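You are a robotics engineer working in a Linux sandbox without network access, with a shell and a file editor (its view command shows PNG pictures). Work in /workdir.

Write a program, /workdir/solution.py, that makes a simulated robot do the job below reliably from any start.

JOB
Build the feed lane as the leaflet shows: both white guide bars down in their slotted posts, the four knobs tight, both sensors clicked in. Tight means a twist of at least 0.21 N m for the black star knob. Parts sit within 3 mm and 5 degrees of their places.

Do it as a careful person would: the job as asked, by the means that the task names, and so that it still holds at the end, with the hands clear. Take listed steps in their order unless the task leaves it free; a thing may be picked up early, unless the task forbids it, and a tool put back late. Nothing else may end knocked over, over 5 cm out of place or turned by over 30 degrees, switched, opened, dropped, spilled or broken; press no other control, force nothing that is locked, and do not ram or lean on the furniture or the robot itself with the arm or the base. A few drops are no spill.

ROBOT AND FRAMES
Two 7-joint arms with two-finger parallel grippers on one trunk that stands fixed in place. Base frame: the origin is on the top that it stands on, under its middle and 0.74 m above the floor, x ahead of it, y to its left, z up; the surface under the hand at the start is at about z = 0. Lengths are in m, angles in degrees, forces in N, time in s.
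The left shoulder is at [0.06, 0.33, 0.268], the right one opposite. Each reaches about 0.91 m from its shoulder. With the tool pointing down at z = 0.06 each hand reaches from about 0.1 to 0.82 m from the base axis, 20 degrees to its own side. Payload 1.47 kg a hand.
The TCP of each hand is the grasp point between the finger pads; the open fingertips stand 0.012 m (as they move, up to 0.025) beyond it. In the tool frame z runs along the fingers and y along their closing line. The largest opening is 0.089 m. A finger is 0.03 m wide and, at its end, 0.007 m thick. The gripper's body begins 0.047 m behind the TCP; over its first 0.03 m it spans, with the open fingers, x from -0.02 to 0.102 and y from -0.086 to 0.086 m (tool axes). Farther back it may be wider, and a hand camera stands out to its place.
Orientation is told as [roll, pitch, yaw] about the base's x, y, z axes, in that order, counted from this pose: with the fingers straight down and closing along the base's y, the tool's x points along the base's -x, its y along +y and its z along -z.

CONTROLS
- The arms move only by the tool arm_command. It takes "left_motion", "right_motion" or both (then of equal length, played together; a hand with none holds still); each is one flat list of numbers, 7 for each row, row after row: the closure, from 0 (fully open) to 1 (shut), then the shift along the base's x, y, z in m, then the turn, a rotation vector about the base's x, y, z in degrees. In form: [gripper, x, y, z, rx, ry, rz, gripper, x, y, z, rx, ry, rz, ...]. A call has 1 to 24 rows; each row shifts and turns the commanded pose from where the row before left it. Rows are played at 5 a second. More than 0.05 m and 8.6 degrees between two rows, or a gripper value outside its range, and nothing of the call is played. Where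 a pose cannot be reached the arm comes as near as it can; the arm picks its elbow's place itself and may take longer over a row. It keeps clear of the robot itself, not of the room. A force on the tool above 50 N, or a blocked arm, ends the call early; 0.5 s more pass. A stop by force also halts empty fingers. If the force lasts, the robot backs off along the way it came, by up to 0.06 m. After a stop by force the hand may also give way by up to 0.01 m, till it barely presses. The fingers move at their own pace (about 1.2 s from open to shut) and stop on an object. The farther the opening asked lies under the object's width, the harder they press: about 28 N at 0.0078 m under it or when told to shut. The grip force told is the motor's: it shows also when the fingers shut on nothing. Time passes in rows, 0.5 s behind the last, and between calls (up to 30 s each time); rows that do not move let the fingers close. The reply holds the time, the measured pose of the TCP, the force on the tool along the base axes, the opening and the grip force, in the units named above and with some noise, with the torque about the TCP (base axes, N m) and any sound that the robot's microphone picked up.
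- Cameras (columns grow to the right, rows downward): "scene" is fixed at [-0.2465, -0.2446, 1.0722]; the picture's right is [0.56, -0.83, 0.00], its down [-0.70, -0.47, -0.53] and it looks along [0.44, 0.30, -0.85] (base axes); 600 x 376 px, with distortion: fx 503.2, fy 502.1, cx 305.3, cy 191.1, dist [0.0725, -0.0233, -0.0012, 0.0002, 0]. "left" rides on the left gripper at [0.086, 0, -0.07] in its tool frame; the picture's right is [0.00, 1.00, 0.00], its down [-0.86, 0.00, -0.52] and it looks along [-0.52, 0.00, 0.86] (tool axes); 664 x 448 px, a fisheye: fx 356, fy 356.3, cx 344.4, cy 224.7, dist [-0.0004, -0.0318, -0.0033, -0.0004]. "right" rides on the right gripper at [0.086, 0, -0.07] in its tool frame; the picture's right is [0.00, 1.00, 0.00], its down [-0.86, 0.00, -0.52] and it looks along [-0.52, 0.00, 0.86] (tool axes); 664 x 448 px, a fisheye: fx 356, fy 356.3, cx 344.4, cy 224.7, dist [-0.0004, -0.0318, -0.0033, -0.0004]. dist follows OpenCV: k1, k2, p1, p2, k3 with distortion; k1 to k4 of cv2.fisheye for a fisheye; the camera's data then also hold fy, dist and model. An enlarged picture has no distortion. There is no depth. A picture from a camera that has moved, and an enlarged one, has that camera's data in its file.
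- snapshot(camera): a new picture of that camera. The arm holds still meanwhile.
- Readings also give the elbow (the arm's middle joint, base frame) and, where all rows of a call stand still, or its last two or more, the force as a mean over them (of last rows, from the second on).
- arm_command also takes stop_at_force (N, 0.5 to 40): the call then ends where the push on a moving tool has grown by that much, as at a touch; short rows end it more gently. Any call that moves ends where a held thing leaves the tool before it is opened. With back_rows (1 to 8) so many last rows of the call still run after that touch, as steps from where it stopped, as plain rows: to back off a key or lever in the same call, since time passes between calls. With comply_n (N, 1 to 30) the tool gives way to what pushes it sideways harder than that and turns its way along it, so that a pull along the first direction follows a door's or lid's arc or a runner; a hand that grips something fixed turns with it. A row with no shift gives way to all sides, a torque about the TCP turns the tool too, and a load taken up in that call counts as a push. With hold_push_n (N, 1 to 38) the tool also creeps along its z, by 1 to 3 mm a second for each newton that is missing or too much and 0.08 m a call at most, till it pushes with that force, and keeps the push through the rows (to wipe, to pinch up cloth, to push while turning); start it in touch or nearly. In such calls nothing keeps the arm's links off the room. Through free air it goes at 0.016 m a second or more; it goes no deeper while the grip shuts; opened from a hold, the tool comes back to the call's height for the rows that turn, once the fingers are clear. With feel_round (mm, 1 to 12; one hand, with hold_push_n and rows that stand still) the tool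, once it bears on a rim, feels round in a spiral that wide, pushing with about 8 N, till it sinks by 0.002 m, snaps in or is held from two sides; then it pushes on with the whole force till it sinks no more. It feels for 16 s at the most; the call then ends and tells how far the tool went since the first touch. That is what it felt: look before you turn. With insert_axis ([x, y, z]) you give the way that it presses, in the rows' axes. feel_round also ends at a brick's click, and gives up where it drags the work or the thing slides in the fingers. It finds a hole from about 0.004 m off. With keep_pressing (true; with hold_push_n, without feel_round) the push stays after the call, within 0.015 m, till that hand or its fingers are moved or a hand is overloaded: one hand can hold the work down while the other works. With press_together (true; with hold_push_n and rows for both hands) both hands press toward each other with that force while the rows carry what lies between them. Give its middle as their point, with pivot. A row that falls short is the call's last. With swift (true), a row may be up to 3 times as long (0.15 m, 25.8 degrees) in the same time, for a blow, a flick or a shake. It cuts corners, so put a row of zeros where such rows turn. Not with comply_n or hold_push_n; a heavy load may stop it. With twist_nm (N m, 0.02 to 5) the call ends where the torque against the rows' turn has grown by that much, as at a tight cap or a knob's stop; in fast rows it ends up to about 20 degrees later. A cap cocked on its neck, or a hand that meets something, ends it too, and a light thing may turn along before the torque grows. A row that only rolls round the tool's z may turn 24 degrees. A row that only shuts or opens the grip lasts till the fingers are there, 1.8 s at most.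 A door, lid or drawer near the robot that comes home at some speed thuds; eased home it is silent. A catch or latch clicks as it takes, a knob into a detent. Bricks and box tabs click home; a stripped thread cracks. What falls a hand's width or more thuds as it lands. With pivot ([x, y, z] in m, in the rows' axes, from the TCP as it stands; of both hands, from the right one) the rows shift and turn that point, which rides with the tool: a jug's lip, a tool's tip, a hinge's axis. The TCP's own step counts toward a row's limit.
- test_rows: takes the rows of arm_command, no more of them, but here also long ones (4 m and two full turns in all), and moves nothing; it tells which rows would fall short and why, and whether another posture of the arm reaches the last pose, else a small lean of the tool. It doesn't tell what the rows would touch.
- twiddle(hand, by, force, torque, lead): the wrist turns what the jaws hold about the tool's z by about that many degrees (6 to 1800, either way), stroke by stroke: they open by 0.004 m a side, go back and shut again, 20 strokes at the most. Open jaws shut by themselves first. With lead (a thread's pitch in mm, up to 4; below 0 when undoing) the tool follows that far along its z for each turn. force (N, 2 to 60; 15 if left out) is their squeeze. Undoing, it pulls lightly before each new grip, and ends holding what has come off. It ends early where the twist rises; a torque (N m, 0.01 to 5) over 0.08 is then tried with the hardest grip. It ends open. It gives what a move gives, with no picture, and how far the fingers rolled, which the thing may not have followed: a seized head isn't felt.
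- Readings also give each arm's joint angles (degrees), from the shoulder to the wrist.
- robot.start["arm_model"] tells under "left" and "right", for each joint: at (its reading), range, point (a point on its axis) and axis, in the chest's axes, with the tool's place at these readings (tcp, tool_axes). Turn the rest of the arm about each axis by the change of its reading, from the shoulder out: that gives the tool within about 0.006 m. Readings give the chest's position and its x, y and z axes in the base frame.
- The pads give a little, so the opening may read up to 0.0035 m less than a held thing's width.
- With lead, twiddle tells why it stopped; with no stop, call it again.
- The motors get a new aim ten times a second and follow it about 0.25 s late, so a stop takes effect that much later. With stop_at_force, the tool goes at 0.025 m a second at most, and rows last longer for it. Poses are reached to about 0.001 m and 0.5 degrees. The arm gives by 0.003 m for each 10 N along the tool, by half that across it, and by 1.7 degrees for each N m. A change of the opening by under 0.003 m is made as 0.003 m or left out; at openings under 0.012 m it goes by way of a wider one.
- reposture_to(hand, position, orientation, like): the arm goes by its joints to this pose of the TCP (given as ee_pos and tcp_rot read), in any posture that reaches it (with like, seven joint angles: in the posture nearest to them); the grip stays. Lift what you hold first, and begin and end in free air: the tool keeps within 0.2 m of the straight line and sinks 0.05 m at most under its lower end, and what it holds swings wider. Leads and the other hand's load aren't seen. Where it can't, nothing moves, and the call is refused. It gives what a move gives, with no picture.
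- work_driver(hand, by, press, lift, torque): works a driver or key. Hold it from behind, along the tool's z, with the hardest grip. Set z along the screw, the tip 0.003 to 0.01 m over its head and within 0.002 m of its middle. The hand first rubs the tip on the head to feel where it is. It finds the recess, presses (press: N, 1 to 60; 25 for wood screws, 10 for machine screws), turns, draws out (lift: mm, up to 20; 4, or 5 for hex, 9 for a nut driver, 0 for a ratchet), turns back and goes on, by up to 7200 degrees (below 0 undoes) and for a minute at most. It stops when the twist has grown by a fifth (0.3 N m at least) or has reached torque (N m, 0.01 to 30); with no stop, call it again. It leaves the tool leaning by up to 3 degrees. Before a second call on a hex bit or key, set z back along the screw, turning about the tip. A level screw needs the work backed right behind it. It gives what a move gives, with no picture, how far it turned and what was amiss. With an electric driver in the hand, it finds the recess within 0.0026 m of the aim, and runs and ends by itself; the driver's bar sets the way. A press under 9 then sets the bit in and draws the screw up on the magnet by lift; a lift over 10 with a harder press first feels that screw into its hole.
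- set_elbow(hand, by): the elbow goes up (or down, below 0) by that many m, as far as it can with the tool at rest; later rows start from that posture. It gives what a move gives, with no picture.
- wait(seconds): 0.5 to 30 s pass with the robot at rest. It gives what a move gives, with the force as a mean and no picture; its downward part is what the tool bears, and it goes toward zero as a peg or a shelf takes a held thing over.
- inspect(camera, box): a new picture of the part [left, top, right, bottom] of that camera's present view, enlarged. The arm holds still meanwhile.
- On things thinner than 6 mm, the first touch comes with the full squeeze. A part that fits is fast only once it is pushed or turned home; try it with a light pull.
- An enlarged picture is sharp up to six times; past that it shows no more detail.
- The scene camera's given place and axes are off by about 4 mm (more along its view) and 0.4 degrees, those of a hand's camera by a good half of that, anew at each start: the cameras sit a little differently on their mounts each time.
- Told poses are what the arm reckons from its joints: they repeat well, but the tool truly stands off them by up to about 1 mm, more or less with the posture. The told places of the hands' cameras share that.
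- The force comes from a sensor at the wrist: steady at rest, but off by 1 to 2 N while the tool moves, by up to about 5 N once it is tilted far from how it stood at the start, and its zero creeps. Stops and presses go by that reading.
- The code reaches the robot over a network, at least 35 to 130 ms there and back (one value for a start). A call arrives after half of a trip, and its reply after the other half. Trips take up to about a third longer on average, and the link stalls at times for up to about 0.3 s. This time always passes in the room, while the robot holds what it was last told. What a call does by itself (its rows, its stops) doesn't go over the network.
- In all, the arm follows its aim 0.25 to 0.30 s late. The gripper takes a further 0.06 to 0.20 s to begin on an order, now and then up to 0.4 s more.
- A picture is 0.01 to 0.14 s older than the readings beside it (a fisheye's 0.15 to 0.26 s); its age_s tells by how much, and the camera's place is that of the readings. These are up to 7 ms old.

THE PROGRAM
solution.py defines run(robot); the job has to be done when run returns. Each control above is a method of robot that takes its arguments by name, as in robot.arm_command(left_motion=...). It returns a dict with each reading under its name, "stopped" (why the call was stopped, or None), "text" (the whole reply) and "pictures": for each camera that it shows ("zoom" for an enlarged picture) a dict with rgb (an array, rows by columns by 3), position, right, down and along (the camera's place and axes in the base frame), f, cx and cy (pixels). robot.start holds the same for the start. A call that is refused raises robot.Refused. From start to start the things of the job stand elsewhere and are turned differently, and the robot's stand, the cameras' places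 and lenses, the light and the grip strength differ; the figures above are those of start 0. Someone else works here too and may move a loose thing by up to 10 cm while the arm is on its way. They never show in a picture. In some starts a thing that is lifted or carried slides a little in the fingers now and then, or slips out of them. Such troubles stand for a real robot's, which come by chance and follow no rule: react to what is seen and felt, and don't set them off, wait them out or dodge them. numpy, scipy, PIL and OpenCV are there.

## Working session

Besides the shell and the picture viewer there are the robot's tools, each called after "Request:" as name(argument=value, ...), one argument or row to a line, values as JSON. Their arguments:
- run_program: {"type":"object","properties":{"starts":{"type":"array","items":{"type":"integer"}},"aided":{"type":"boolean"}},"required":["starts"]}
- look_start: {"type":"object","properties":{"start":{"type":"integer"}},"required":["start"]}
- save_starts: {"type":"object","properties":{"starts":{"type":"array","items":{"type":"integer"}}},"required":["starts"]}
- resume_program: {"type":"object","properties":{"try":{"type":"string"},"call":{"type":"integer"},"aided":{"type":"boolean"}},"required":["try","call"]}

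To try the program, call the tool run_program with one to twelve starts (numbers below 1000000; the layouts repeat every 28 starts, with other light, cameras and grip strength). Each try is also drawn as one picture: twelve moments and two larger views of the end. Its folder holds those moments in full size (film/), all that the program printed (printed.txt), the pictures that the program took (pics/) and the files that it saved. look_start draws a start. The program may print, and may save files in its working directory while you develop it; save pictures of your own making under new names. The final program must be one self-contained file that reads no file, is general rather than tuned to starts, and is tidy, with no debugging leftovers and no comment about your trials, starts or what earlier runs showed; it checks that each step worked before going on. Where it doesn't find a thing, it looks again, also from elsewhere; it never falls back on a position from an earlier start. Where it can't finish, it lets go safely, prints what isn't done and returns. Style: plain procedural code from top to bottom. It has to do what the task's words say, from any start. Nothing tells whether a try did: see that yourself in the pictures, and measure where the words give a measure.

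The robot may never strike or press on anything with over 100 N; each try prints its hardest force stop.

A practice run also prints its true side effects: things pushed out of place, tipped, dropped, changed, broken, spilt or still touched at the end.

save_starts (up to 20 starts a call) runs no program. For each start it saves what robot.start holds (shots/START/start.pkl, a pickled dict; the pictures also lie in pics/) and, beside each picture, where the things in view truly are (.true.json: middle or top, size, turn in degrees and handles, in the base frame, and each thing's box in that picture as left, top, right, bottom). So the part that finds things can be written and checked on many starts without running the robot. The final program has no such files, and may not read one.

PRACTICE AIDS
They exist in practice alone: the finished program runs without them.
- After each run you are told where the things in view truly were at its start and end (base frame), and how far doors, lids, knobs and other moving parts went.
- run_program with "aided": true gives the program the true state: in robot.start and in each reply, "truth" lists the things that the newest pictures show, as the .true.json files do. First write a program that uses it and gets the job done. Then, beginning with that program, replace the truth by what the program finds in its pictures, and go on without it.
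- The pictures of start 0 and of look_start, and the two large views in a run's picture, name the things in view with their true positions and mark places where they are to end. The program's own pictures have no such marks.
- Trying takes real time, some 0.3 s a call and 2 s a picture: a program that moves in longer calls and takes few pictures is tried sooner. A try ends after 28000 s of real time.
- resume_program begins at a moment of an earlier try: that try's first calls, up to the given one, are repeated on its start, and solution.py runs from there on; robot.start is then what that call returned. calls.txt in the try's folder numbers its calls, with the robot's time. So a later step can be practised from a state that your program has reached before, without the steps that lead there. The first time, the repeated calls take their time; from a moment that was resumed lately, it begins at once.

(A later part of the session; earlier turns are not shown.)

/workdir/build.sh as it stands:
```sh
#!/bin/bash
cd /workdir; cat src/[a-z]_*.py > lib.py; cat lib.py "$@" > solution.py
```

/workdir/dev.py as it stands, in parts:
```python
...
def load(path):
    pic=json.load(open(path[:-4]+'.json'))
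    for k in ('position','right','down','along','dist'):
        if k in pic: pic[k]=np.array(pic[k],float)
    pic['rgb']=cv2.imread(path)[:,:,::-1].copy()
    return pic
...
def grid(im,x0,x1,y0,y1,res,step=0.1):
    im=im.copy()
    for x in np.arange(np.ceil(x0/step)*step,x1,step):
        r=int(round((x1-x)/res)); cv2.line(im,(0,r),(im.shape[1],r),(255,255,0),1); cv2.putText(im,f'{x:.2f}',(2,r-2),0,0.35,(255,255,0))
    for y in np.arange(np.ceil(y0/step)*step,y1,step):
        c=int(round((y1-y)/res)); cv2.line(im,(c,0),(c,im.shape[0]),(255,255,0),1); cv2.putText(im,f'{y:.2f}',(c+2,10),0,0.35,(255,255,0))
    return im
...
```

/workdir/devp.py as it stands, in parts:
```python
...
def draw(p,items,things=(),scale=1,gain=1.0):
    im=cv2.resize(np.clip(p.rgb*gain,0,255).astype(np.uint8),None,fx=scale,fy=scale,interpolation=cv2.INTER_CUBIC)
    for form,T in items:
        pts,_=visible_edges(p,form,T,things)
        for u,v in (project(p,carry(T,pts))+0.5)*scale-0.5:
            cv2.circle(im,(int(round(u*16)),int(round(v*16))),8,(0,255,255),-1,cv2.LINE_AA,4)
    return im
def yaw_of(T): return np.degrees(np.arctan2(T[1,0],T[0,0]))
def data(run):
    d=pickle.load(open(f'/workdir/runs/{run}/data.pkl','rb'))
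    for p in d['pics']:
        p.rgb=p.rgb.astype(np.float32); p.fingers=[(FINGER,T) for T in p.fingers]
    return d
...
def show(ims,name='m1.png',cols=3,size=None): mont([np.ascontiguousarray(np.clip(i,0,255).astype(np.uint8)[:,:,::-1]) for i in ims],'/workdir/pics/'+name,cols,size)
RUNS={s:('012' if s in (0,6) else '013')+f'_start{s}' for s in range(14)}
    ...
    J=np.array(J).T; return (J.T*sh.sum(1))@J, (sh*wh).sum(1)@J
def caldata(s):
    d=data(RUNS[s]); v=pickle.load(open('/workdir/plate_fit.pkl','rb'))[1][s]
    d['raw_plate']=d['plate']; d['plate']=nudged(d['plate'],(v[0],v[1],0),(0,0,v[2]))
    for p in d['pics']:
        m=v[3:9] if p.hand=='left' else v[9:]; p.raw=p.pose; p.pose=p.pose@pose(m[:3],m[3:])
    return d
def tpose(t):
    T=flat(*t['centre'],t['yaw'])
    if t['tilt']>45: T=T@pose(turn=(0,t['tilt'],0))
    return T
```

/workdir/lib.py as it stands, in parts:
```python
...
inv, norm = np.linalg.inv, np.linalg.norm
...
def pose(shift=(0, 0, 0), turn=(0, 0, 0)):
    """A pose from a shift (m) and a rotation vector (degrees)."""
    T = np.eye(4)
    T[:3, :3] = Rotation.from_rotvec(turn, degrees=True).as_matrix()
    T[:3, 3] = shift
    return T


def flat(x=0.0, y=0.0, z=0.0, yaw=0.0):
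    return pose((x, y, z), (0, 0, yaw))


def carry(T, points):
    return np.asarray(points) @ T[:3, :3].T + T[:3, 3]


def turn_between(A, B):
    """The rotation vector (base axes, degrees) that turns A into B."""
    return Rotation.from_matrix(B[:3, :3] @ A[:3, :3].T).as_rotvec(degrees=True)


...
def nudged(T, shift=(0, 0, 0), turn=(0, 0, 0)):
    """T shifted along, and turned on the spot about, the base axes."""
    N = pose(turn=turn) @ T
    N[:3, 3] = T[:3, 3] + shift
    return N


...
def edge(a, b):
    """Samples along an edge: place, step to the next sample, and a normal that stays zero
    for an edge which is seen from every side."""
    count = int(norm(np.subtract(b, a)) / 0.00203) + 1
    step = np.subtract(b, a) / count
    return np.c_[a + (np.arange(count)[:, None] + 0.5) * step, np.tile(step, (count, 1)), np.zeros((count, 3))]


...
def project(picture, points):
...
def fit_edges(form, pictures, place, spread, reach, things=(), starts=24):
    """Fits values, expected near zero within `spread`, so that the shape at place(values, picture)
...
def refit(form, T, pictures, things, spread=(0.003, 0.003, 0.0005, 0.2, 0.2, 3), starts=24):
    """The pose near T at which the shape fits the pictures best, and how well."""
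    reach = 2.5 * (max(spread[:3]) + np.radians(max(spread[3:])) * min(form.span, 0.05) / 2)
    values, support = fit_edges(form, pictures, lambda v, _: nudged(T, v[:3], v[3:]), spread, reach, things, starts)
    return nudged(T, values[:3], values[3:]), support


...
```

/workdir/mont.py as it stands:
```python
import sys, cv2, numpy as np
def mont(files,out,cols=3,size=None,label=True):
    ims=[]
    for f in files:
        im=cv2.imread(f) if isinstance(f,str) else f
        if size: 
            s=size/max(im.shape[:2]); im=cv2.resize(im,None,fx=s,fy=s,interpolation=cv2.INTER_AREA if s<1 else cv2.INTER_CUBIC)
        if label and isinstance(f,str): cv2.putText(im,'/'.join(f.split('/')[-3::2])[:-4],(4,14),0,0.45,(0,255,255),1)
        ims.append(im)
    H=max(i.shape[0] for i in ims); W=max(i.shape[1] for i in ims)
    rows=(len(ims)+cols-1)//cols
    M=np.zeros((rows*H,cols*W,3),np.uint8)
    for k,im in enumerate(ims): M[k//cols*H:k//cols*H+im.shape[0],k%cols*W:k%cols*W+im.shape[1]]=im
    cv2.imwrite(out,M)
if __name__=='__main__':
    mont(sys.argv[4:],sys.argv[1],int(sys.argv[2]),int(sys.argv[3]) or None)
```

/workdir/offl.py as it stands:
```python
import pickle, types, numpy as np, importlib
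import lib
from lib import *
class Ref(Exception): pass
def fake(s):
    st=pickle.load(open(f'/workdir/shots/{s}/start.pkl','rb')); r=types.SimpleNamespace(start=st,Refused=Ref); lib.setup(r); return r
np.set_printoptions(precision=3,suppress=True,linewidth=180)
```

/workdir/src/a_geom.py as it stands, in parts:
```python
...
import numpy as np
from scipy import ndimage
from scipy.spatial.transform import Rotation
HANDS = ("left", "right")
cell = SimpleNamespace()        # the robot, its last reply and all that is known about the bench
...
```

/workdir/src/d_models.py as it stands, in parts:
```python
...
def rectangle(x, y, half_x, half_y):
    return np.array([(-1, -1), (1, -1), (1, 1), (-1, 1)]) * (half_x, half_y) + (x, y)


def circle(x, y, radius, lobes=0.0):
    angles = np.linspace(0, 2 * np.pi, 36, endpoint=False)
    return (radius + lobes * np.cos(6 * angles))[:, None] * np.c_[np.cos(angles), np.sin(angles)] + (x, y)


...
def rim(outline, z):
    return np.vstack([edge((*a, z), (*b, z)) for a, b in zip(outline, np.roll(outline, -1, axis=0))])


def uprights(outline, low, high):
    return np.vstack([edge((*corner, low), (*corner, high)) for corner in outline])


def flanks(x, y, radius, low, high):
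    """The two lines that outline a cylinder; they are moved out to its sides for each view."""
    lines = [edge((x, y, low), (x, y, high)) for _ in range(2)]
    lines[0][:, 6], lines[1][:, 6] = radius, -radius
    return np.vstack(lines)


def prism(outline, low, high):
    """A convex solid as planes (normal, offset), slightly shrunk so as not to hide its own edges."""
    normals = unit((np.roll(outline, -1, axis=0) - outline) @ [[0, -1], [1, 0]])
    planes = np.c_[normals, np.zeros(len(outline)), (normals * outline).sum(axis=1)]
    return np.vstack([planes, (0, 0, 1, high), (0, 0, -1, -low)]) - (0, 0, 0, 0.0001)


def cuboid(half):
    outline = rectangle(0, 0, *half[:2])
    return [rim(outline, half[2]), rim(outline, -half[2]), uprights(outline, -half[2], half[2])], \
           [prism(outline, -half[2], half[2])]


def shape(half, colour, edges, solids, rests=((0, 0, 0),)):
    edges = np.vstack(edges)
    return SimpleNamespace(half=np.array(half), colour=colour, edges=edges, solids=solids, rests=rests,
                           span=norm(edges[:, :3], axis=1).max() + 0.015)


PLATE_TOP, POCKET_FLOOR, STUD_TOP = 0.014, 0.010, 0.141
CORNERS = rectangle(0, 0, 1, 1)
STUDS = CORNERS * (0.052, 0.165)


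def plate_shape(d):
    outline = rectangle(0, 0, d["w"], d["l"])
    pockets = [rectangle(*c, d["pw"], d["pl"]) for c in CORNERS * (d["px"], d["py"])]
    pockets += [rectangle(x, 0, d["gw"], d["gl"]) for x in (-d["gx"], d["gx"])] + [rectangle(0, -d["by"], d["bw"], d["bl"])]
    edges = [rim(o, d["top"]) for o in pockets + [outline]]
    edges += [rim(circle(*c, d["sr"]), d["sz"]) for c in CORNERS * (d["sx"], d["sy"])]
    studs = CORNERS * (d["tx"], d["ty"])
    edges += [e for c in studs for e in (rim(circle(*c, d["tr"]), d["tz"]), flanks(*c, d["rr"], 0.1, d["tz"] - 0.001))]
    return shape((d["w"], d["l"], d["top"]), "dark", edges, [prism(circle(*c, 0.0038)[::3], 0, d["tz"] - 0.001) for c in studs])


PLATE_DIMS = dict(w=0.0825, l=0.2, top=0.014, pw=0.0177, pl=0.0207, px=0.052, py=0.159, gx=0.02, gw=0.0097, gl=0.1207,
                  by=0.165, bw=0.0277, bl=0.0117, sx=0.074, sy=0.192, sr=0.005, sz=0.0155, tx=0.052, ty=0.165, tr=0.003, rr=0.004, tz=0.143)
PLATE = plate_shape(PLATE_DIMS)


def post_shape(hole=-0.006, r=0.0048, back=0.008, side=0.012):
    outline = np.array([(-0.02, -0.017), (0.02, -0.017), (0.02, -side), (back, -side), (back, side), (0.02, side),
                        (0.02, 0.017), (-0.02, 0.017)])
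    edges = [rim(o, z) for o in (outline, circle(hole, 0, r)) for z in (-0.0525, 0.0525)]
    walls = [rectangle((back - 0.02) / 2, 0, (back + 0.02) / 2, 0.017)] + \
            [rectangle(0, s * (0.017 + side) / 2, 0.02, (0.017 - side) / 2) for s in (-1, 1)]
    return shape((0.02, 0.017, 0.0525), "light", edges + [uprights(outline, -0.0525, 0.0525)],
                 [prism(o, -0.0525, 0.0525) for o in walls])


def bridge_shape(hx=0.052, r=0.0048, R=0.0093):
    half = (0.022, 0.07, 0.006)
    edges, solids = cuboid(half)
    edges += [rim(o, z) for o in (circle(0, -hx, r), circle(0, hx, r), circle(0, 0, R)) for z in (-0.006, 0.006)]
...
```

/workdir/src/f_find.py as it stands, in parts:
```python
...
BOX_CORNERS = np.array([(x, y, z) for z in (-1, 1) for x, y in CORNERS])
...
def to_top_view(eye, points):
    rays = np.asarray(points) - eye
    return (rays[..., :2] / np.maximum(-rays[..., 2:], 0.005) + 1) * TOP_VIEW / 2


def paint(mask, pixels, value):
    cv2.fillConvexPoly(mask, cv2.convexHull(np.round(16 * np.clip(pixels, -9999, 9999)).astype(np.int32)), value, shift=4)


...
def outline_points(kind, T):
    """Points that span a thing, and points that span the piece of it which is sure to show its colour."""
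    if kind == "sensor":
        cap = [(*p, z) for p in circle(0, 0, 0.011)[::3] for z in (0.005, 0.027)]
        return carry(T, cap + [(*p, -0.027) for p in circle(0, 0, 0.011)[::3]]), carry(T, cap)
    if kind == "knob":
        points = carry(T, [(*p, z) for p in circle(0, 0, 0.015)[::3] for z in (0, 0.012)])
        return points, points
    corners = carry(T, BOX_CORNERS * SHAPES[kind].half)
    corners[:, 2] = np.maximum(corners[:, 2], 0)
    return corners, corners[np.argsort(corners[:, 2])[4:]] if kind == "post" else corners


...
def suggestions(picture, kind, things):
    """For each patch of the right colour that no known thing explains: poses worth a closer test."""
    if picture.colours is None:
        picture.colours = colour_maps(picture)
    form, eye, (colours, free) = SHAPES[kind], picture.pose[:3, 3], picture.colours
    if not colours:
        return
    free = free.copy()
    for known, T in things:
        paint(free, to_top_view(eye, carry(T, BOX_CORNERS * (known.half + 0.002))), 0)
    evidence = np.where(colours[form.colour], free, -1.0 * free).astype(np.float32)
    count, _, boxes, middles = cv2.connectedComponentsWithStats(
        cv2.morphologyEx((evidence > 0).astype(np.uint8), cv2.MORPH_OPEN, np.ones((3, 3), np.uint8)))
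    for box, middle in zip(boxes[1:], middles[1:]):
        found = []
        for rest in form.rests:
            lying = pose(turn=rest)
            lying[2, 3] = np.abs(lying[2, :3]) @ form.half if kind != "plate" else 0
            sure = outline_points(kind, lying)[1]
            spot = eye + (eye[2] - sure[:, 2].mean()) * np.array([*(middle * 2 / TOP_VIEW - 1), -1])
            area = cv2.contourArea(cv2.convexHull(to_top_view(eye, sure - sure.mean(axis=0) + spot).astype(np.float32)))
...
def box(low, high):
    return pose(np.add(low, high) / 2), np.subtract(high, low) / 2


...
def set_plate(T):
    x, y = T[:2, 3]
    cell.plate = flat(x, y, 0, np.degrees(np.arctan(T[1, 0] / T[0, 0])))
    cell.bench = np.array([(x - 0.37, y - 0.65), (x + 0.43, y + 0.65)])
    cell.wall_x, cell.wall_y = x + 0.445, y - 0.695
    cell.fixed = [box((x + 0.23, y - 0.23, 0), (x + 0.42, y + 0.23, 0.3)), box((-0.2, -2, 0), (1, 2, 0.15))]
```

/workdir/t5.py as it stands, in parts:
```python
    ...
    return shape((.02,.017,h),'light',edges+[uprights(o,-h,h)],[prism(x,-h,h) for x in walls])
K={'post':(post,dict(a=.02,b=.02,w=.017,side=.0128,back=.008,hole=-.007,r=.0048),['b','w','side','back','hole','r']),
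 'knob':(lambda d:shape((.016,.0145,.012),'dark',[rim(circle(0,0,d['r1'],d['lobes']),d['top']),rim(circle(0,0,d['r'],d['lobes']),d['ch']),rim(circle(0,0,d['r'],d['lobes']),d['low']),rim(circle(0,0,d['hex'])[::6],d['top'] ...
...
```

View /workdir/pics/m1.png

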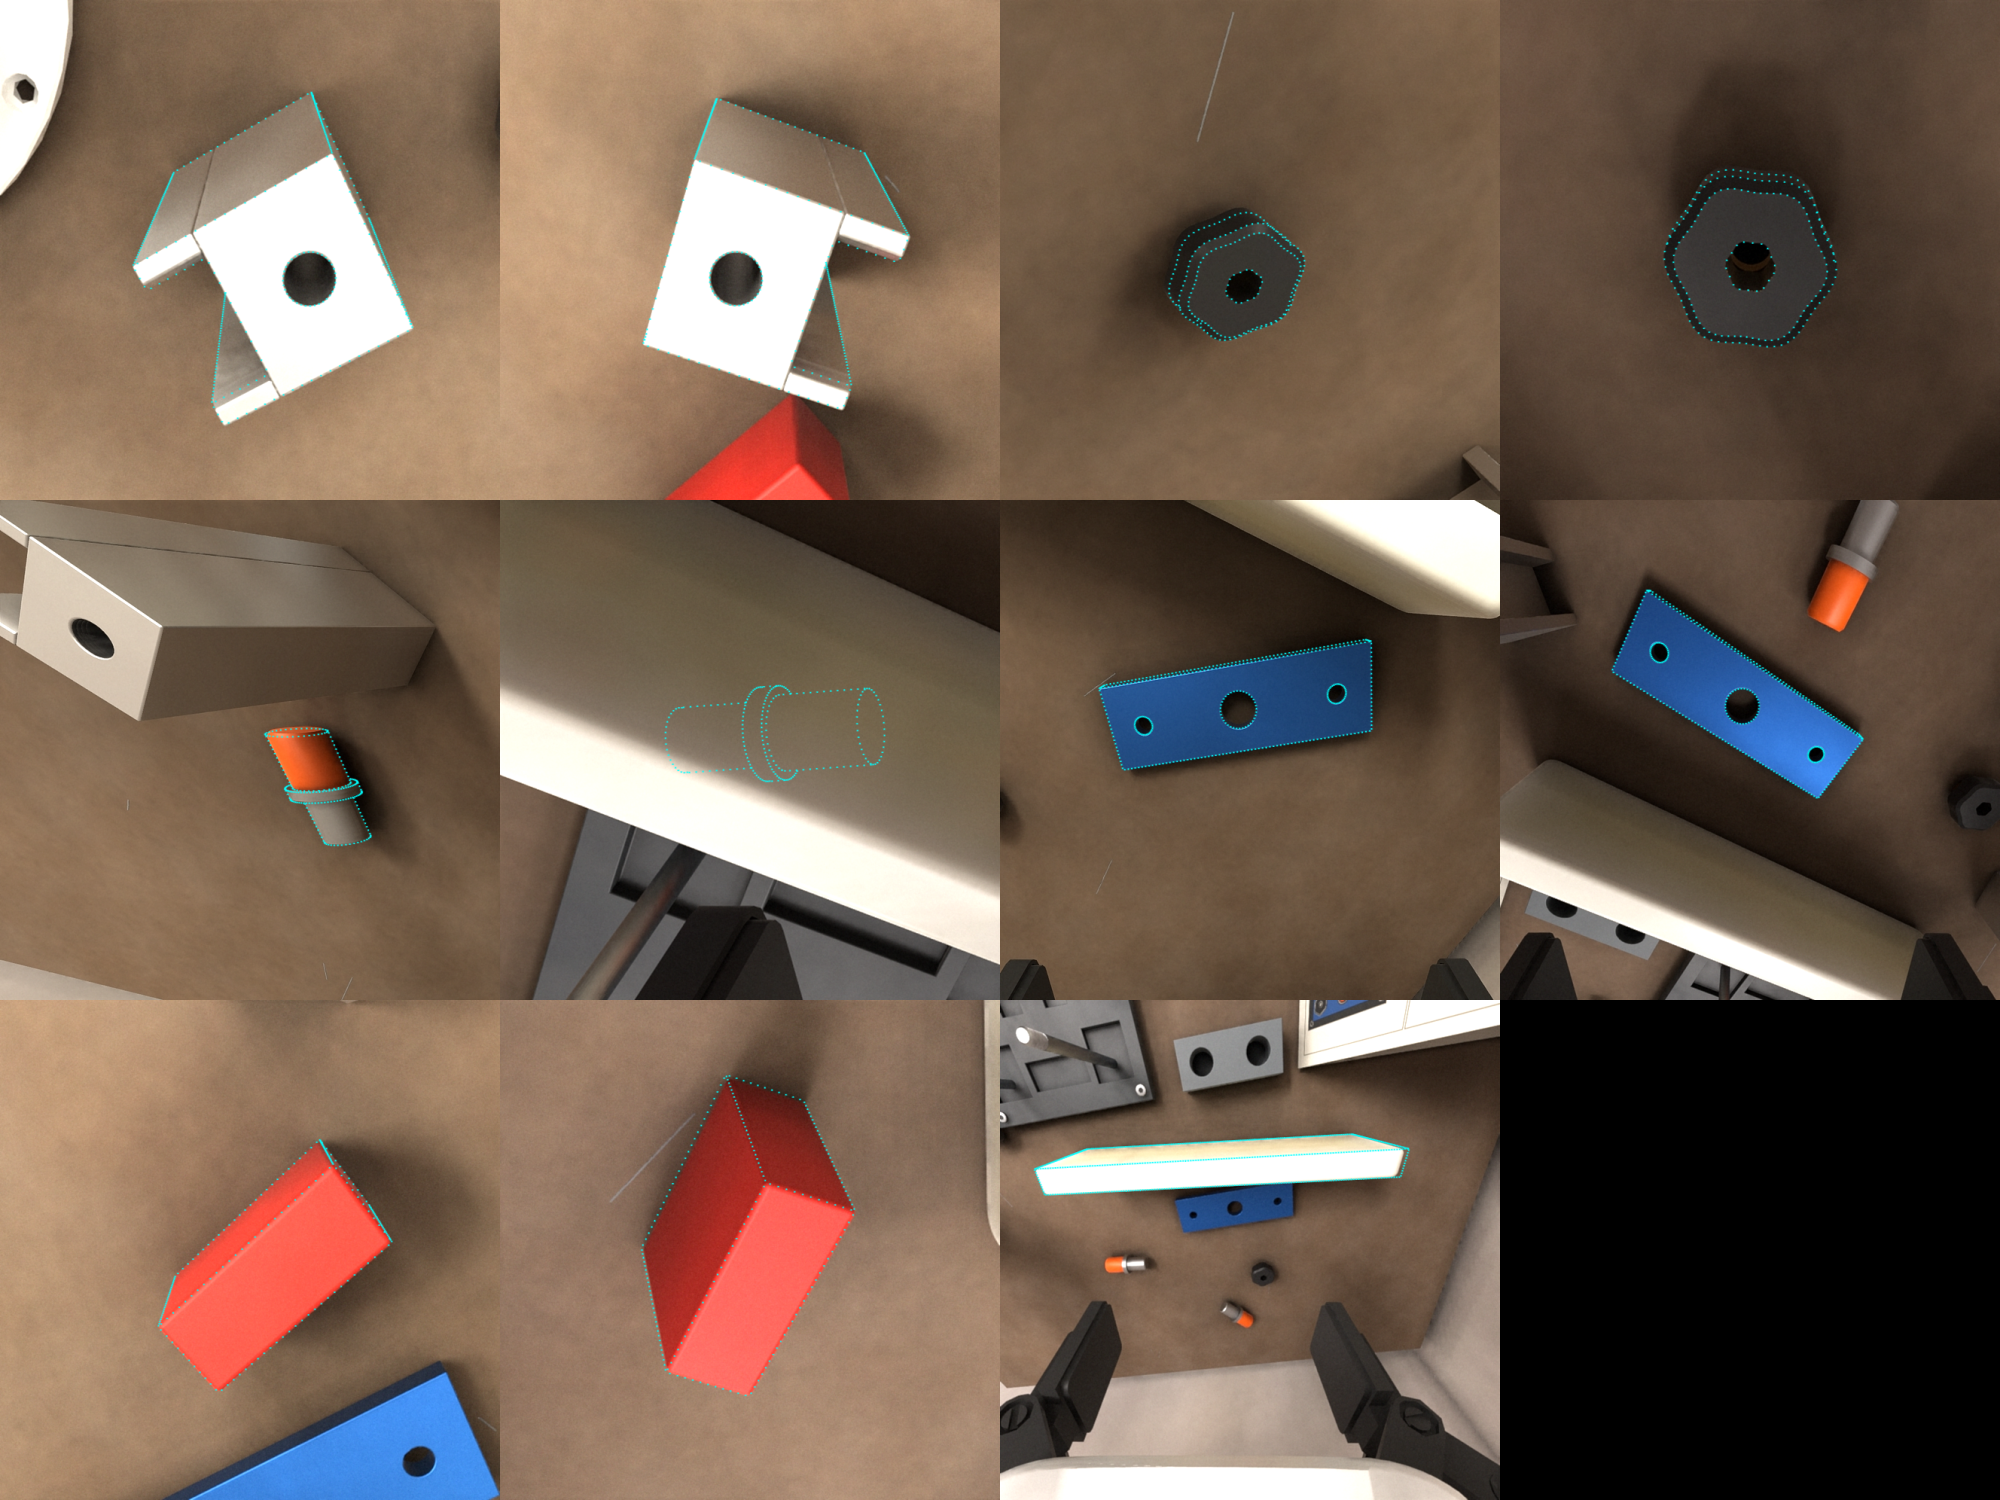

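```bash
cd /workdir; python3 - <<'E'
s=open('src/d_models.py').read()
s=s[:s.index("def shape(")]+'''def shape(half, colour, edges, solids, rests=((0, 0, 0),)):
    edges = np.vstack(edges)
    return SimpleNamespace(half=np.array(half), colour=colour, edges=edges, solids=solids, rests=rests,
                           span=norm(edges[:, :3], axis=1).max() + 0.015)


PLATE_TOP, POCKET_FLOOR, STUD_TOP = 0.016, 0.012, 0.145
CORNERS = rectangle(0, 0, 1, 1)
STUDS = CORNERS * (0.052, 0.166)


def plate_shape():
    outlines = [rectangle(*c, 0.0178, 0.0208) for c in CORNERS * (0.052, 0.159)]
    outlines += [rectangle(x, 0, 0.0098, 0.1208) for x in (-0.02, 0.02)]
    outlines += [rectangle(0, -0.165, 0.0278, 0.0118), rectangle(0, 0, 0.0819, 0.1999)]
    edges = [rim(o, PLATE_TOP) for o in outlines] + [rim(circle(*c, 0.0047), 0.0189) for c in CORNERS * (0.073, 0.191)]
    for c in STUDS:
        edges += [rim(circle(*c, 0.003), STUD_TOP), flanks(*c, 0.004, 0.127, STUD_TOP - 0.001)]
    return shape((0.082, 0.2, PLATE_TOP), "dark", edges, [prism(circle(*c, 0.0039)[::3], 0, STUD_TOP - 0.001) for c in STUDS])


def post_shape(side=0.0132, back=0.0075):
    outline = np.array([(-0.02, -0.017), (0.02, -0.017), (0.02, -side), (back, -side), (back, side), (0.02, side),
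                        (0.02, 0.017), (-0.02, 0.017)])
    edges = [rim(o, z) for o in (outline, circle(-0.007, 0, 0.0048)) for z in (-0.0525, 0.0525)]
    walls = [rectangle((back - 0.02) / 2, 0, (back + 0.02) / 2, 0.017)]
    walls += [rectangle(0, s * (0.017 + side) / 2, 0.02, (0.017 - side) / 2) for s in (-1, 1)]
    return shape((0.02, 0.017, 0.0525), "light", edges + [uprights(outline, -0.0525, 0.0525)],
                 [prism(o, -0.0525, 0.0525) for o in walls])


def knob_shape():
    edges = [rim(circle(0, 0, 0.01385, 0.0008), 0.012), rim(circle(0, 0, 0.005)[::6], 0.012)]
    edges += [rim(circle(0, 0, 0.0157, 0.0008), z) for z in (0.0098, 0.0015)]
    return shape((0.0165, 0.015, 0.012), "dark", edges,
                 [prism(circle(0, 0, 0.0164)[::6], 0.0015, 0.0098), prism(circle(0, 0, 0.0146)[::6], -0.012, 0.012)])


def sensor_shape():
    steps = ((0.009, -0.0262, -0.003), (0.013, -0.003, 0.002), (0.0105, 0.002, 0.0262))
    edges = [e for r, low, high in steps
             for e in (rim(circle(0, 0, r), low), rim(circle(0, 0, r), high), flanks(0, 0, r, low, high))]
    return shape((0.013, 0.013, 0.027), "orange", edges, [prism(circle(0, 0, r)[::2], low, high) for r, low, high in steps],
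                 rests=((0, 0, 0), (0, 90, 0)))


def box_shape(half, colour, holes=(), rests=((0, 0, 0),)):
    """A box, with holes (x, y, radius) that go through it from the top."""
    edges, solids = cuboid(half)
    return shape(half, colour, edges + [rim(circle(*h), z) for h in holes for z in (-half[2], half[2])], solids, rests)


PLATE = plate_shape()
FINGER = box_shape((0.017, 0.007, 0.031), None)
SHAPES = {"plate": PLATE, "post": post_shape(), "knob": knob_shape(), "sensor": sensor_shape(),
          "strip": box_shape((0.12, 0.009, 0.008), "green"), "block": box_shape((0.0108, 0.0268, 0.0273), "red"),
          "bar": box_shape((0.1495, 0.0108, 0.049), "light"),
          "bridge": box_shape((0.022, 0.07, 0.006), "blue", [(0, -0.052, 0.0048), (0, 0.052, 0.0048), (0, 0, 0.0096)]),
          "holder": box_shape((0.04, 0.017, 0.015), "grey", [(-0.022, 0, 0.0096), (0.022, 0, 0.0096)])}
'''
open('src/d_models.py','w').write(s)
E
./build.sh
cat > t6.py <<'E'
from devp import *
fake(0)
sp=np.array([0.003,0.003,1]+[0.0025]*3+[0.25]*3+[0.0025]*3+[0.25]*3); V={}
for s,r in RUNS.items():
    d=data(r); cal=[p for p in d['pics'] if p.tag=='cal']; T0=d['plate']
    def place(v,p):
        m=v[3:9] if p.hand=='left' else v[9:]
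        return p.pose@inv(pose(m[:3],m[3:]))@inv(p.pose)@nudged(T0,(v[0],v[1],0),(0,0,v[2]))
    v,sup=fit_edges(PLATE,cal,place,sp,0.01,starts=40); V[s]=v
    nom=flat(*(np.round((T0[:2,3]-(0.035,0))/0.05)*0.05+(0.035,0)))
    print(s,round(sup,2),(v[3:]*(([1000]*3+[1]*3)*2)).round(2))
    if s<6:
      for p in cal:
        T,su=refit(PLATE,place(v,p),[p],[],(.001,.001,.001,.2,.2,.2),10)
        m=v[3:9] if p.hand=='left' else v[9:]; T=p.pose@pose(m[:3],m[3:])@inv(p.pose)@T
        c=p.pose[:3,3]*(1,1,0); print('   ',p.hand,round(su,2),((carry(T@inv(nom),c)-c)*1000).round(2),turn_between(nom,T).round(2))
pickle.dump((None,V),open('plate_fit.pkl','wb'))
E
python3 t6.py
```

```text
0 0.57 [ 1.27  0.99 -0.47  0.01  0.06  0.17  0.47  0.94 -2.27 -0.01  0.08 -0.1 ]
    left 0.74 [-0.04  0.33  0.05] [0.03 0.05 0.1 ]
    left 0.27 [-1.58  3.27  1.18] [ 0.05 -0.22  0.05]
    left 0.66 [0.27 1.11 0.08] [-0.06 -0.05  0.09]
    left 0.72 [ 0.5   3.44 -0.16] [ 0.02 -0.1   0.07]
    right 0.74 [ 0.35  1.41 -0.16] [-0.01 -0.01  0.05]
    right 0.71 [0.52 1.28 0.37] [ 0.02 -0.16  0.08]
    right 0.69 [ 0.37  1.71 -0.12] [-0.08 -0.07  0.05]
    right 0.76 [ 0.2   1.41 -0.45] [ 0.05 -0.05  0.01]
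1 0.64 [-1.67  0.41  0.35 -0.03 -0.11  0.17  0.19  0.24  1.82 -0.18 -0.18  0.43]
    left 0.72 [0.63 1.65 0.15] [-0.04  0.03 -0.14]
    left 0.74 [0.44 0.42 0.1 ] [ 0.02 -0.09 -0.11]
    left 0.74 [0.1  1.15 0.08] [-0.06 -0.03 -0.11]
    left 0.76 [-0.05  1.11  0.01] [-0.08 -0.02 -0.13]
    right 0.77 [0.1  0.28 0.14] [-0.07  0.03 -0.11]
    right 0.76 [-0.2   0.37  0.33] [-0.07  0.07 -0.08]
    right 0.76 [ 0.21  0.31 -0.06] [-0.1   0.03 -0.06]
    right 0.73 [ 0.27  0.08 -0.07] [-0.04 -0.02 -0.04]
2 0.62 [-0.32  1.52 -4.88 -0.11 -0.07  0.13  0.52  2.04 -2.1  -0.07 -0.2   0.05]
    left 0.74 [-1.48 -0.58 -0.13] [0.02 0.14 0.11]
    left 0.78 [-1.43 -0.13 -0.03] [0.07 0.05 0.08]
    left 0.73 [-1.2  -0.31 -0.02] [-0.1   0.05  0.09]
    left 0.72 [-0.81 -0.34  0.03] [-0.01  0.02  0.07]
    right 0.76 [-1.19  0.18 -0.08] [ 0.02 -0.02 -0.  ]
    right 0.74 [-1.06 -0.55 -0.05] [-0.02  0.1   0.03]
    right 0.75 [-1.1  -0.18 -0.19] [-0.04  0.03  0.04]
    right 0.77 [-0.99 -0.03 -0.17] [0.11 0.02 0.03]
3 0.66 [ 1.53  0.71  6.21 -0.04 -0.06  0.05  0.51  2.47 -4.4   0.03 -0.12 -0.02]
    left 0.76 [ 1.07 -0.63  0.18] [ 0.04 -0.11 -0.1 ]
    left 0.78 [ 0.75 -1.61 -0.27] [-0.01  0.04 -0.09]
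    left 0.73 [ 0.47 -0.83  0.18] [-0.03  0.04 -0.06]
    left 0.77 [ 0.5  -1.23  0.13] [ 0.01  0.02 -0.1 ]
    right 0.75 [ 0.52 -0.81 -0.09] [-0.06 -0.05 -0.11]
    right 0.76 [ 0.22 -0.71  0.02] [ 0.03  0.03 -0.08]
    right 0.75 [ 0.56 -0.43  0.08] [-0.01  0.05 -0.06]
    right 0.74 [ 0.77 -0.93 -0.32] [-0.05 -0.07 -0.08]
4 0.63 [ 1.51 -0.41 -3.2   0.07 -0.02  0.14 -0.5   2.68  0.35 -0.08 -0.17  0.35]
    left 0.71 [ 1.78 -0.88  0.02] [ 0.12 -0.11 -0.1 ]
    left 0.73 [ 1.58 -1.06 -0.15] [-0.02 -0.07 -0.09]
    left 0.72 [ 1.45 -0.85  0.05] [ 0.03  0.1  -0.05]
    left 0.67 [ 1.33 -0.85 -0.06] [-0.07 -0.04 -0.1 ]
    right 0.75 [ 1.26 -1.11 -0.34] [-0.13 -0.   -0.09]
    right 0.76 [ 1.05  1.24 -0.19] [ 0.07 -0.11 -0.09]
    right 0.76 [ 1.56  0.3  -0.07] [-0.    0.03 -0.04]
    right 0.71 [ 1.48  0.63 -0.24] [ 0.01 -0.14 -0.03]
5 0.61 [-1.42  0.17 -1.01 -0.01 -0.09  0.13 -0.23  0.51 -1.88 -0.09  0.01 -0.17]
    left 0.72 [0.32 0.68 0.38] [-0.04  0.04  0.04]
    left 0.76 [0.43 0.28 0.18] [-0.02  0.13  0.04]
    left 0.74 [0.6  1.01 0.14] [-0.01  0.1   0.07]
    left 0.75 [0.51 0.76 0.06] [-0.    0.05  0.  ]
    right 0.39 [ 0.57 -0.9   0.36] [-0.1  -0.04  0.07]
    right 0.73 [0.54 0.75 0.09] [ 0.02  0.1  -0.01]
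    right 0.71 [ 0.4  -0.64  0.18] [-0.11  0.1  -0.  ]
    right 0.69 [ 0.48 -1.45  0.07] [-0.12  0.08  0.03]
6 0.55 [-0.58  3.41 -0.23  0.06 -0.13  0.1   1.59  2.67  1.52 -0.07  0.13 -0.1 ]
7 0.61 [ 1.37  1.45  0.87 -0.27  0.01 -0.13  0.36  0.98 -0.4  -0.07  0.1  -0.05]
8 0.68 [ 0.99  1.15 -1.63 -0.11  0.13 -0.02 -2.91  0.39  0.31  0.11 -0.07 -0.23]
9 0.65 [-0.46  1.39  5.69 -0.17  0.26  0.11  1.15  1.56  0.12 -0.15 -0.05  0.05]
10 0.63 [ 0.62  2.9  -4.52 -0.14  0.   -0.18  1.18  0.05 -0.57 -0.04 -0.06  0.22]
11 0.61 [ 1.04  2.19 -3.15 -0.1  -0.11 -0.12  0.04 -0.18 -1.88 -0.01 -0.06  0.14]
12 0.65 [-0.93  0.22 -1.71  0.08 -0.07  0.02 -0.41 -1.5  -3.31  0.08 -0.   -0.2 ]
13 0.66 [-0.34  3.14 -1.17 -0.07 -0.17 -0.06 -1.08  1.68 -1.46  0.01 -0.14  0.05]
```

```bash
cd /workdir; sed -i 's/^from scipy import ndimage/from scipy.optimize import least_squares/' src/a_geom.py; cat >> src/f_find.py <<'E'


def solve_mount(pictures):
    """How the camera truly sits on its mount, and where the plate is, from pictures of the plate
    that were taken with the hand turned different ways."""
    def expected(values, picture):
        return picture.pose @ inv(pose(values[:3], values[3:6])) @ inv(picture.pose) @ \
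            nudged(cell.plate, (*values[6:8], 0), (0, 0, values[8]))

    def misfit(values):
        errors = [values[:3] / 0.003, values[3:6] / 0.25]
        for picture, T in fits:
            below, E = picture.pose[:3, 3] * (1, 1, 0), expected(values, picture)
            errors += [(carry(E @ inv(T), below) - below) / 0.0003, turn_between(T, E) / 0.06]
        return np.concatenate(errors)

    values = np.zeros(9)
    for spread, tries in ((0.003, 80), (0.001, 30)):
        fits = [(p, *refit(PLATE, expected(values, p), [p], [], [spread] * 3 + [100 * spread] * 3, tries)) for p in pictures]
        print(np.round([f[2] for f in fits], 2), end=" ")
        fits = [(p, T) for p, T, support in fits if support > max(0.4, 0.8 * max(f[2] for f in fits))]
        values = least_squares(misfit, values, loss="soft_l1", x_scale=[0.001] * 3 + [0.1] * 3 + [0.001, 0.001, 0.1]).x
    print("rms", np.std(misfit(values)[6:]).round(2), end=" ")
    return pose(values[:3], values[3:6]), nudged(cell.plate, (*values[6:8], 0), (0, 0, values[8])), len(fits)
E
./build.sh
cat > t6.py <<'E'
from devp import *
fake(0); M={}
for s,r in RUNS.items():
    d=data(r); M[s]={}
    for h in HANDS:
        cell.plate=d['plate']; t=time.time()
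        m,T,n=solve_mount([p for p in d['pics'] if p.tag=='cal' and p.hand==h]); M[s][h]=m; M[s]['plate']=T
        print(s,h,n,(m[:3,3]*1000).round(1),turn_between(np.eye(4),m).round(2),(T[:2,3]*1000).round(1),round(yaw_of(T),2),round(time.time()-t,1))
pickle.dump(M,open('mounts.pkl','wb'))
print(np.mean([M[s][h][:3,3] for s in M for h in HANDS],0)*1000)
E
python3 t6.py
python3 - <<'E'
s=open('/workdir/devp.py').read()
a=s.index("def caldata"); b=s.index("def tpose")
s=s[:a]+'''def caldata(s):
    d=data(RUNS[s]); M=pickle.load(open('/workdir/mounts.pkl','rb'))[s]; d['plate']=M['plate']
    for p in d['pics']: p.pose=p.pose@M[p.hand]
    return d
'''+s[b:]
open('/workdir/devp.py','w').write(s)
E
sed -i 's/side=.0128,back=.008,hole=-.007/side=.0132,back=.0075,hole=-.007/' t5.py; python3 t5.py | grep -v '^[a-z]* [0-9]* \['
```

```text
[0.73 0.76 0.67 0.72] [0.73 0.76 0.67 0.72] rms 0.57 0 left 4 [-0.7 -0.2 -1.3] [0.08 0.11 0.09] [233.3 201.6] 0.19 0.5
[0.74 0.72 0.69 0.76] [0.74 0.71 0.69 0.75] rms 0.65 0 right 4 [ 0.2  1.2 -2.3] [ 0.03  0.11 -0.07] [235.3 201.4] 0.04 0.5
[0.72 0.74 0.74 0.76] [0.72 0.74 0.74 0.76] rms 0.16 1 left 4 [-2.2  1.1  0.9] [0.01 0.02 0.13] [ 285.7 -149. ] -0.02 0.5
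[0.77 0.76 0.76 0.73] [0.77 0.75 0.76 0.73] rms 0.49 1 right 4 [-0.2  0.2  1.9] [-0.16 -0.11  0.42] [ 285.1 -149.8] -0.03 0.5
[0.74 0.78 0.73 0.72] [0.74 0.78 0.73 0.72] rms 0.44 2 left 4 [-0.6  1.3 -5. ] [-0.13 -0.03  0.09] [ 233.8 -200.4] 0.15 0.5
[0.76 0.74 0.74 0.77] [0.76 0.74 0.75 0.77] rms 0.3 2 right 4 [ 0.9  2.3 -2.1] [-0.09 -0.29  0.11] [ 234.2 -200.1] -0.06 0.5
[0.76 0.78 0.73 0.77] [0.76 0.78 0.73 0.77] rms 0.39 3 left 4 [1.6 1.  6.5] [-0.06 -0.05 -0.03] [236.  198.8] -0.02 0.5
[0.75 0.76 0.75 0.74] [0.75 0.76 0.74 0.74] rms 0.3 3 right 4 [ 0.5  2.6 -4.4] [ 0.07 -0.12 -0.06] [235.4 199.2] -0.04 0.5
[0.71 0.73 0.72 0.67] [0.71 0.73 0.72 0.67] rms 0.52 4 left 4 [ 1.6 -0.5 -3.3] [ 0.02 -0.03  0.12] [ 286.5 -251. ] -0.06 0.5
[0.75 0.76 0.74 0.71] [0.75 0.76 0.76 0.71] rms 0.39 4 right 4 [-1.1  2.4 -0.2] [ 0.04 -0.04  0.2 ] [ 285.4 -249.9] 0.14 0.5
[0.72 0.76 0.74 0.75] [0.72 0.75 0.74 0.75] rms 0.54 5 left 4 [-1.6 -0.  -0.9] [-0.06 -0.07  0.09] [ 285.6 -149.4] 0.08 0.5
[0.75 0.73 0.71 0.69] [0.75 0.72 0.7  0.69] rms 0.74 5 right 4 [ 0.1 -0.6 -2.3] [-0.14  0.09 -0.03] [ 284.5 -149.8] -0.08 0.5
[0.71 0.71 0.73 0.65] [0.71 0.71 0.73 0.65] rms 0.48 6 left 4 [-0.4  4.2 -0. ] [ 0.16 -0.14  0.04] [ 286.2 -249.3] -0.03 0.5
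[0.74 0.73 0.74 0.73] [0.74 0.73 0.74 0.73] rms 0.56 6 right 4 [1.4 2.8 1. ] [ 0.    0.15 -0.15] [ 285.5 -250. ] -0.03 0.5
[0.74 0.79 0.74 0.69] [0.74 0.78 0.74 0.69] rms 0.55 7 left 4 [1.6 1.3 1. ] [-0.24 -0.04 -0.12] [ 283.7 -248.3] 0.08 0.5
[0.78 0.76 0.76 0.77] [0.78 0.76 0.76 0.77] rms 0.27 7 right 4 [1.1 1.3 0.1] [-0.1  -0.06 -0.01] [ 284.6 -249.1] 0.02 0.5
[0.75 0.77 0.76 0.72] [0.75 0.77 0.76 0.72] rms 0.51 8 left 4 [ 0.9  1.3 -1.5] [-0.11  0.13 -0.06] [ 284.9 -201. ] 0.03 0.5
[0.79 0.77 0.75 0.75] [0.79 0.76 0.78 0.75] rms 0.36 8 right 4 [-2.8  0.4  0.3] [ 0.08 -0.09 -0.19] [ 284.9 -200.4] -0.04 0.5
[0.51 0.76 0.72 0.74] [0.72 0.76 0.72 0.73] rms 0.46 9 left 4 [-0.4  1.3  5.8] [-0.12  0.23  0.15] [283.  50.] -0.01 0.5
[0.77 0.77 0.77 0.77] [0.76 0.76 0.77 0.77] rms 0.65 9 right 4 [1.3 2.  0.7] [-0.15 -0.11  0.12] [283.8  49.7] -0.04 0.5
[0.75 0.76 0.75 0.76] [0.74 0.76 0.75 0.76] rms 0.77 10 left 4 [ 0.9  3.  -4.7] [-0.07 -0.07 -0.14] [283.   49.1] 0.07 0.5
[0.73 0.74 0.72 0.73] [0.73 0.73 0.72 0.72] rms 0.46 10 right 4 [ 1.9 -0.6 -0.6] [-0.18 -0.19  0.22] [283.6  49.4] 0.07 0.5
[0.75 0.76 0.74 0.74] [0.75 0.76 0.74 0.74] rms 0.48 11 left 4 [ 1.3  2.3 -3.1] [-0.09 -0.14 -0.15] [ 283.2 -149.7] 0.01 0.5
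[0.78 0.77 0.76 0.75] [0.78 0.76 0.76 0.75] rms 0.32 11 right 4 [-1.2  0.3 -1.6] [-0.08 -0.04  0.03] [ 284.4 -149.4] 0.08 0.5
[0.73 0.74 0.71 0.75] [0.73 0.74 0.71 0.75] rms 0.28 12 left 4 [-0.3  0.1 -1.8] [ 0.11 -0.18  0.02] [284.6 -51.8] -0.1 0.4
[0.78 0.77 0.74 0.73] [0.78 0.77 0.74 0.73] rms 0.34 12 right 4 [-0.5 -1.5 -3.2] [ 0.08  0.02 -0.19] [284.8 -51. ] -0.04 0.5
[0.78 0.79 0.76 0.76] [0.77 0.79 0.76 0.76] rms 0.48 13 left 4 [-0.2  3.5 -1.1] [ 0.02 -0.19 -0.04] [ 286.4 -149.1] 0.01 0.5
[0.75 0.74 0.73 0.74] [0.75 0.74 0.73 0.74] rms 0.59 13 right 4 [-1.3  2.5 -1.3] [ 0.09 -0.14  0.09] [ 286.8 -149.9] 0.02 0.5
[ 0.061  1.255 -0.803]
 0.4  0.55 0.71 0.46 0.54 0.69 0.67]
{'a': 20.0, 'b': 19.98, 'w': 16.92, 'side': 13.22, 'back': 7.51, 'hole': -7.08, 'r': 4.79}
 err mean [-0.16  -0.135 -0.273] std [1.103 0.834 0.429]
{'r1': 13.84, 'r': 15.72, 'lobes': 0.82, 'top': 12.0, 'ch': 9.84, 'low': 1.69, 'hex': 4.97}
 err mean [ 0.02  -0.201  0.743] std [0.926 0.717 0.471]Traceback (most recent call last):
  File "/workdir/t5.py", line 27, in <module>
    res=[refit(make(dims),T,pics,[],sp*([1]*5+[3 if kind=='sensor' else 1])) for T in cands]; k=int(np.argmax([r[1] for r in res])); T,sup=res[k]
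               ~~~~^^^^^^
  File "/workdir/t5.py", line 18, in <lambda>
    mk=functools.lru_cache(100)(lambda t: mk0(dict(t))); make=lambda d: mk(tuple(d.items()))
                                                                        ~~^^^^^^^^^^^^^^^^^^
  File "/workdir/t5.py", line 18, in <lambda>
    mk=functools.lru_cache(100)(lambda t: mk0(dict(t))); make=lambda d: mk(tuple(d.items()))
                                          ~~~^^^^^^^^^
  File "/workdir/t5.py", line 12, in <lambda>
    'sensor':(lambda d:sensor_shape(((d['r0'],d['z0'],d['z1']),(d['r1'],d['z1'],d['z2']),(d['r2'],d['z2'],d['z3']))),dict(r0=.009,r1=.013,r2=.011,z0=-.0262,z1=-.003,z2=.002,z3=.0262),['r0','r1','r2','z0','z1','z2']),
                       ~~~~~~~~~~~~^^^^^^^^^^^^^^^^^^^^^^^^^^^^^^^^^^^^^^^^^^^^^^^^^^^^^^^^^^^^^^^^^^^^^^^^^^^^^^^^^
TypeError: sensor_shape() takes 0 positional arguments but 1 was given
```

```bash
cd /workdir; cat > t7.py <<'E'
from devp import *
fake(0)
d=caldata(6); S=[p for p in d['pics'] if p.tag=='survey']; k=664/480
def tri(obs):
    f=lambda X: np.concatenate([project(p,X)-np.array(uv)*k for p,uv in obs]); r=least_squares(f,[0.5,-0.2,0.1]); return (carry(inv(d['plate']),r.x)).round(4),np.abs(r.fun).max().round(1)
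for a,b in (((85,103),(218,99)),((281,100),(411,117)),((48,241),(206,264)),((292,266),(451,244))): print(tri([(S[0],a),(S[5],b)]))
def leaf(d):
    c=np.array([(d['x0'],-d['w'],d['z0']),(d['x0'],d['w'],d['z0']),(d['x1'],d['w'],d['z1']),(d['x1'],-d['w'],d['z1'])])
    return shape((.1,.1,.1),None,[edge(c[i],c[(i+1)%4])[::4]*[1,1,1,4,4,4,1,1,1] for i in range(4)],[])
for s in range(14):
    d=caldata(s); S=[p for p in d['pics'] if p.tag=='survey']
    if s==0: dims=dict(x0=.235,z0=.01,x1=.36,z1=.27,w=.2)
    T,sup=refit(leaf(dims),d['plate'],S,[],(.01,.01,.01,1,2,1),60); print(s,round(sup,2),carry(inv(d['plate'])@T,[(dims['x0'],0,dims['z0']),(dims['x1'],0,dims['z1'])]).round(3).tolist(),turn_between(d['plate'],T).round(1))
    if s==6: show([draw(p,[(leaf(dims),T)]) for p in (S[0],S[4],S[5],S[9])],'m1.png',2)
E
python3 t7.py
```

```text
(array([ 0.225, -0.205,  0.01 ]), np.float64(3.8))
(array([0.239, 0.215, 0.012]), np.float64(6.4))
(array([ 0.383, -0.207,  0.264]), np.float64(1.0))
(array([0.38 , 0.213, 0.272]), np.float64(1.2))
0 0.46 [[0.229, -0.014, 0.006], [0.344, -0.017, 0.271]] [ 0.9 -2.2  0.3]
1 0.52 [[0.232, -0.01, 0.004], [0.375, -0.009, 0.255]] [-0.   4.2 -0. ]
2 0.5 [[0.229, 0.008, 0.003], [0.372, 0.008, 0.254]] [-0.2  4.  -0.3]
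3 0.55 [[0.238, -0.011, 0.016], [0.384, -0.011, 0.265]] [-0.3  4.7 -0.2]
4 0.48 [[0.234, -0.018, 0.003], [0.378, -0.017, 0.253]] [0.2 4.2 0.5]
5 0.53 [[0.232, -0.01, 0.004], [0.375, -0.01, 0.254]] [-0.2  4.1 -0.1]
6 0.39 [[0.232, -0.007, 0.005], [0.375, -0.007, 0.255]] [-0.   4.  -0.3]
7 0.51 [[0.237, -0.011, 0.017], [0.382, -0.011, 0.266]] [-0.   4.5  0.1]
8 0.55 [[0.236, -0.011, 0.017], [0.381, -0.011, 0.266]] [0.2 4.5 0.3]
9 0.51 [[0.23, 0.001, 0.015], [0.378, 0.001, 0.263]] [-0.7  5.2 -1.1]
10 0.58 [[0.234, -0.01, 0.019], [0.379, -0.01, 0.268]] [0.5 4.6 0.9]
11 0.53 [[0.231, -0.011, 0.005], [0.374, -0.011, 0.255]] [-0.1  4.  -0.1]
12 0.53 [[0.235, 0.002, 0.017], [0.381, -0.001, 0.265]] [ 0.   4.9 -1.5]
13 0.38 [[0.226, -0.014, 0.004], [0.353, -0.014, 0.263]] [ 0.1  0.3 -0.2]
```

```bash
cd /workdir; python3 - <<'E'
s=open('src/f_find.py').read()
s=s.replace('''    cell.fixed = [box((x + 0.23, y - 0.23, 0), (x + 0.42, y + 0.23, 0.3)), box((-0.2, -2, 0), (1, 2, 0.15))]
''','''    cell.leaflet = pose((x + 0.227, y, 0), (0, 29.5, 0)) @ pose((0.07, 0, 0.158))
    cell.fixed = [(cell.leaflet, LEAFLET.half)]
''')
s=s.replace('''    for known, T in things:
        paint(free, to_top_view(eye, carry(T, BOX_CORNERS * (known.half + 0.002))), 0)
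''','''    for known, T in things:
        if known is not PLATE or form.colour in ("dark", "grey"):
            corners = carry(T, BOX_CORNERS * (known.half + 0.002))
            paint(free, to_top_view(eye, np.maximum(corners, (-9, -9, 0))), 0)
''')
s=s.replace("""for z in (0.005, 0.027)]""","""for z in (0.002, 0.027)]""").replace("circle(0, 0, 0.011)[::3]","circle(0, 0, 0.0105)[::3]").replace("circle(0, 0, 0.015)[::3] for z in (0, 0.012)","circle(0, 0, 0.0155)[::3] for z in (0, 0.011)")
s=s.replace('''        print(np.round([f[2] for f in fits], 2), end=" ")\n''','').replace('''    print("rms", np.std(misfit(values)[6:]).round(2), end=" ")\n''','')
s+='''

COUNTS = {"bar": 2, "strip": 2, "bridge": 2, "block": 1, "holder": 1, "sensor": 2, "post": 4, "knob": 4}


def known_things(without=None):
    return [(PLATE, cell.plate), (LEAFLET, cell.leaflet)] + \\
        [(SHAPES[part.kind], part.pose) for part in cell.parts if part is not without and part.pose is not None]


def candidates(picture, kind, things, others=()):
    """Poses of things of one kind in the picture, each with how well the pictures bear it out."""
    form, results = SHAPES[kind], []
    for found in suggestions(picture, kind, things):
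        found.sort(key=lambda f: -f[0])
        fits = []
        for score, T in found:
            if score > found[0][0] - 0.2:
                slack = 0.002 + 0.003 * picture.pose[2, 3]
                T, support = refit(form, T, [picture], things, (slack, slack, 0.0005, 0.2, 0.2, 2 + 0.1 / form.span), 12)
                fits.append((support, score, T))
        results.append(max(fits, key=lambda f: f[0]))
    return results
'''
open('src/f_find.py','w').write(s)
s=open('src/d_models.py').read()
s=s.replace("FINGER = ","LEAFLET = box_shape((0.07, 0.222, 0.158), None)\nFINGER = ")
open('src/d_models.py','w').write(s)
E
./build.sh
cat > t8.py <<'E'
from devp import *
import sys
fake(0); R=[]
for s in map(int,sys.argv[2:]):
    d=caldata(s); set_plate(d['plate']); cell.parts=[]
    TT=[(t['name'].split()[-1],t) for t in d['truth']]
    t0=time.time()
    for i,p in enumerate(d['pics']):
        if p.tag not in('survey','close'): continue
        for kind in COUNTS:
            things=known_things()+[(SHAPES[k],flat(*t['centre'],t['yaw'])) for k,t in TT if k=='bar' and kind!='bar']
            for sup,score,T in candidates(p,kind,things):
                e,t=min([(norm(T[:3,3]-t['centre']),n) for n,(k,t) in enumerate(TT) if k==kind]+[(9,-1)])
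                if kind=='holder': e=norm(T[:3,3]-carry(d['plate'],(0.16,-0.18,0.015)))
                dy=(yaw_of(T)-TT[t][1]['yaw'])%360 if t>=0 else 0
                ang=np.degrees(np.arctan2(norm(T[:2,3]-p.pose[:2,3]),p.pose[2,3]-T[2,3]))
                R.append((s,i,p.tag,kind,sup,score,e,t,dy,ang,T))
    print(s,time.time()-t0)
pickle.dump(R,open(sys.argv[1],'wb'))
E
export OMP_NUM_THREADS=1 OPENBLAS_NUM_THREADS=1; (python3 t8.py ra.pkl 0 1 2 3 4 5 6 & python3 t8.py rb.pkl 7 8 9 10 11 12 13; wait)
cat > t9.py <<'E'
from devp import *
import matplotlib; matplotlib.use('Agg'); import matplotlib.pyplot as plt
R=pickle.load(open('ra.pkl','rb'))+pickle.load(open('rb.pkl','rb'))
f,ax=plt.subplots(2,4,figsize=(20,10))
for a,k in zip(ax.ravel(),COUNTS):
    for r in R:
        if r[3]==k:
            ok=r[6]<0.004; c='g' if ok else 'orange' if r[6]<0.02 else 'r'
            if ok and k=='post' and abs(r[8]-180)>10: c='b'
            a.plot(r[5],r[4],'o' if r[2]=='survey' else '+',color=c,ms=5)
    a.set_title(k); a.grid()
plt.tight_layout(); plt.savefig('pics/o1.png',dpi=90)
E
python3 t9.py
```

```text
0 8.97938323020935
1 13.194649934768677
2 16.341390371322632
3 14.767404079437256
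4 13.249487400054932
5 17.060383558273315
6 10.208000898361206
7 13.839344024658203
8 5.958940029144287
9 12.505835056304932
10 14.017960548400879
11 15.302674770355225
12 15.423686504364014
13 18.034894227981567Traceback (most recent call last):
  File "/workdir/t9.py", line 2, in <module>
    import matplotlib; matplotlib.use('Agg'); import matplotlib.pyplot as plt
    ^^^^^^^^^^^^^^^^^
ModuleNotFoundError: No module named 'matplotlib'
```

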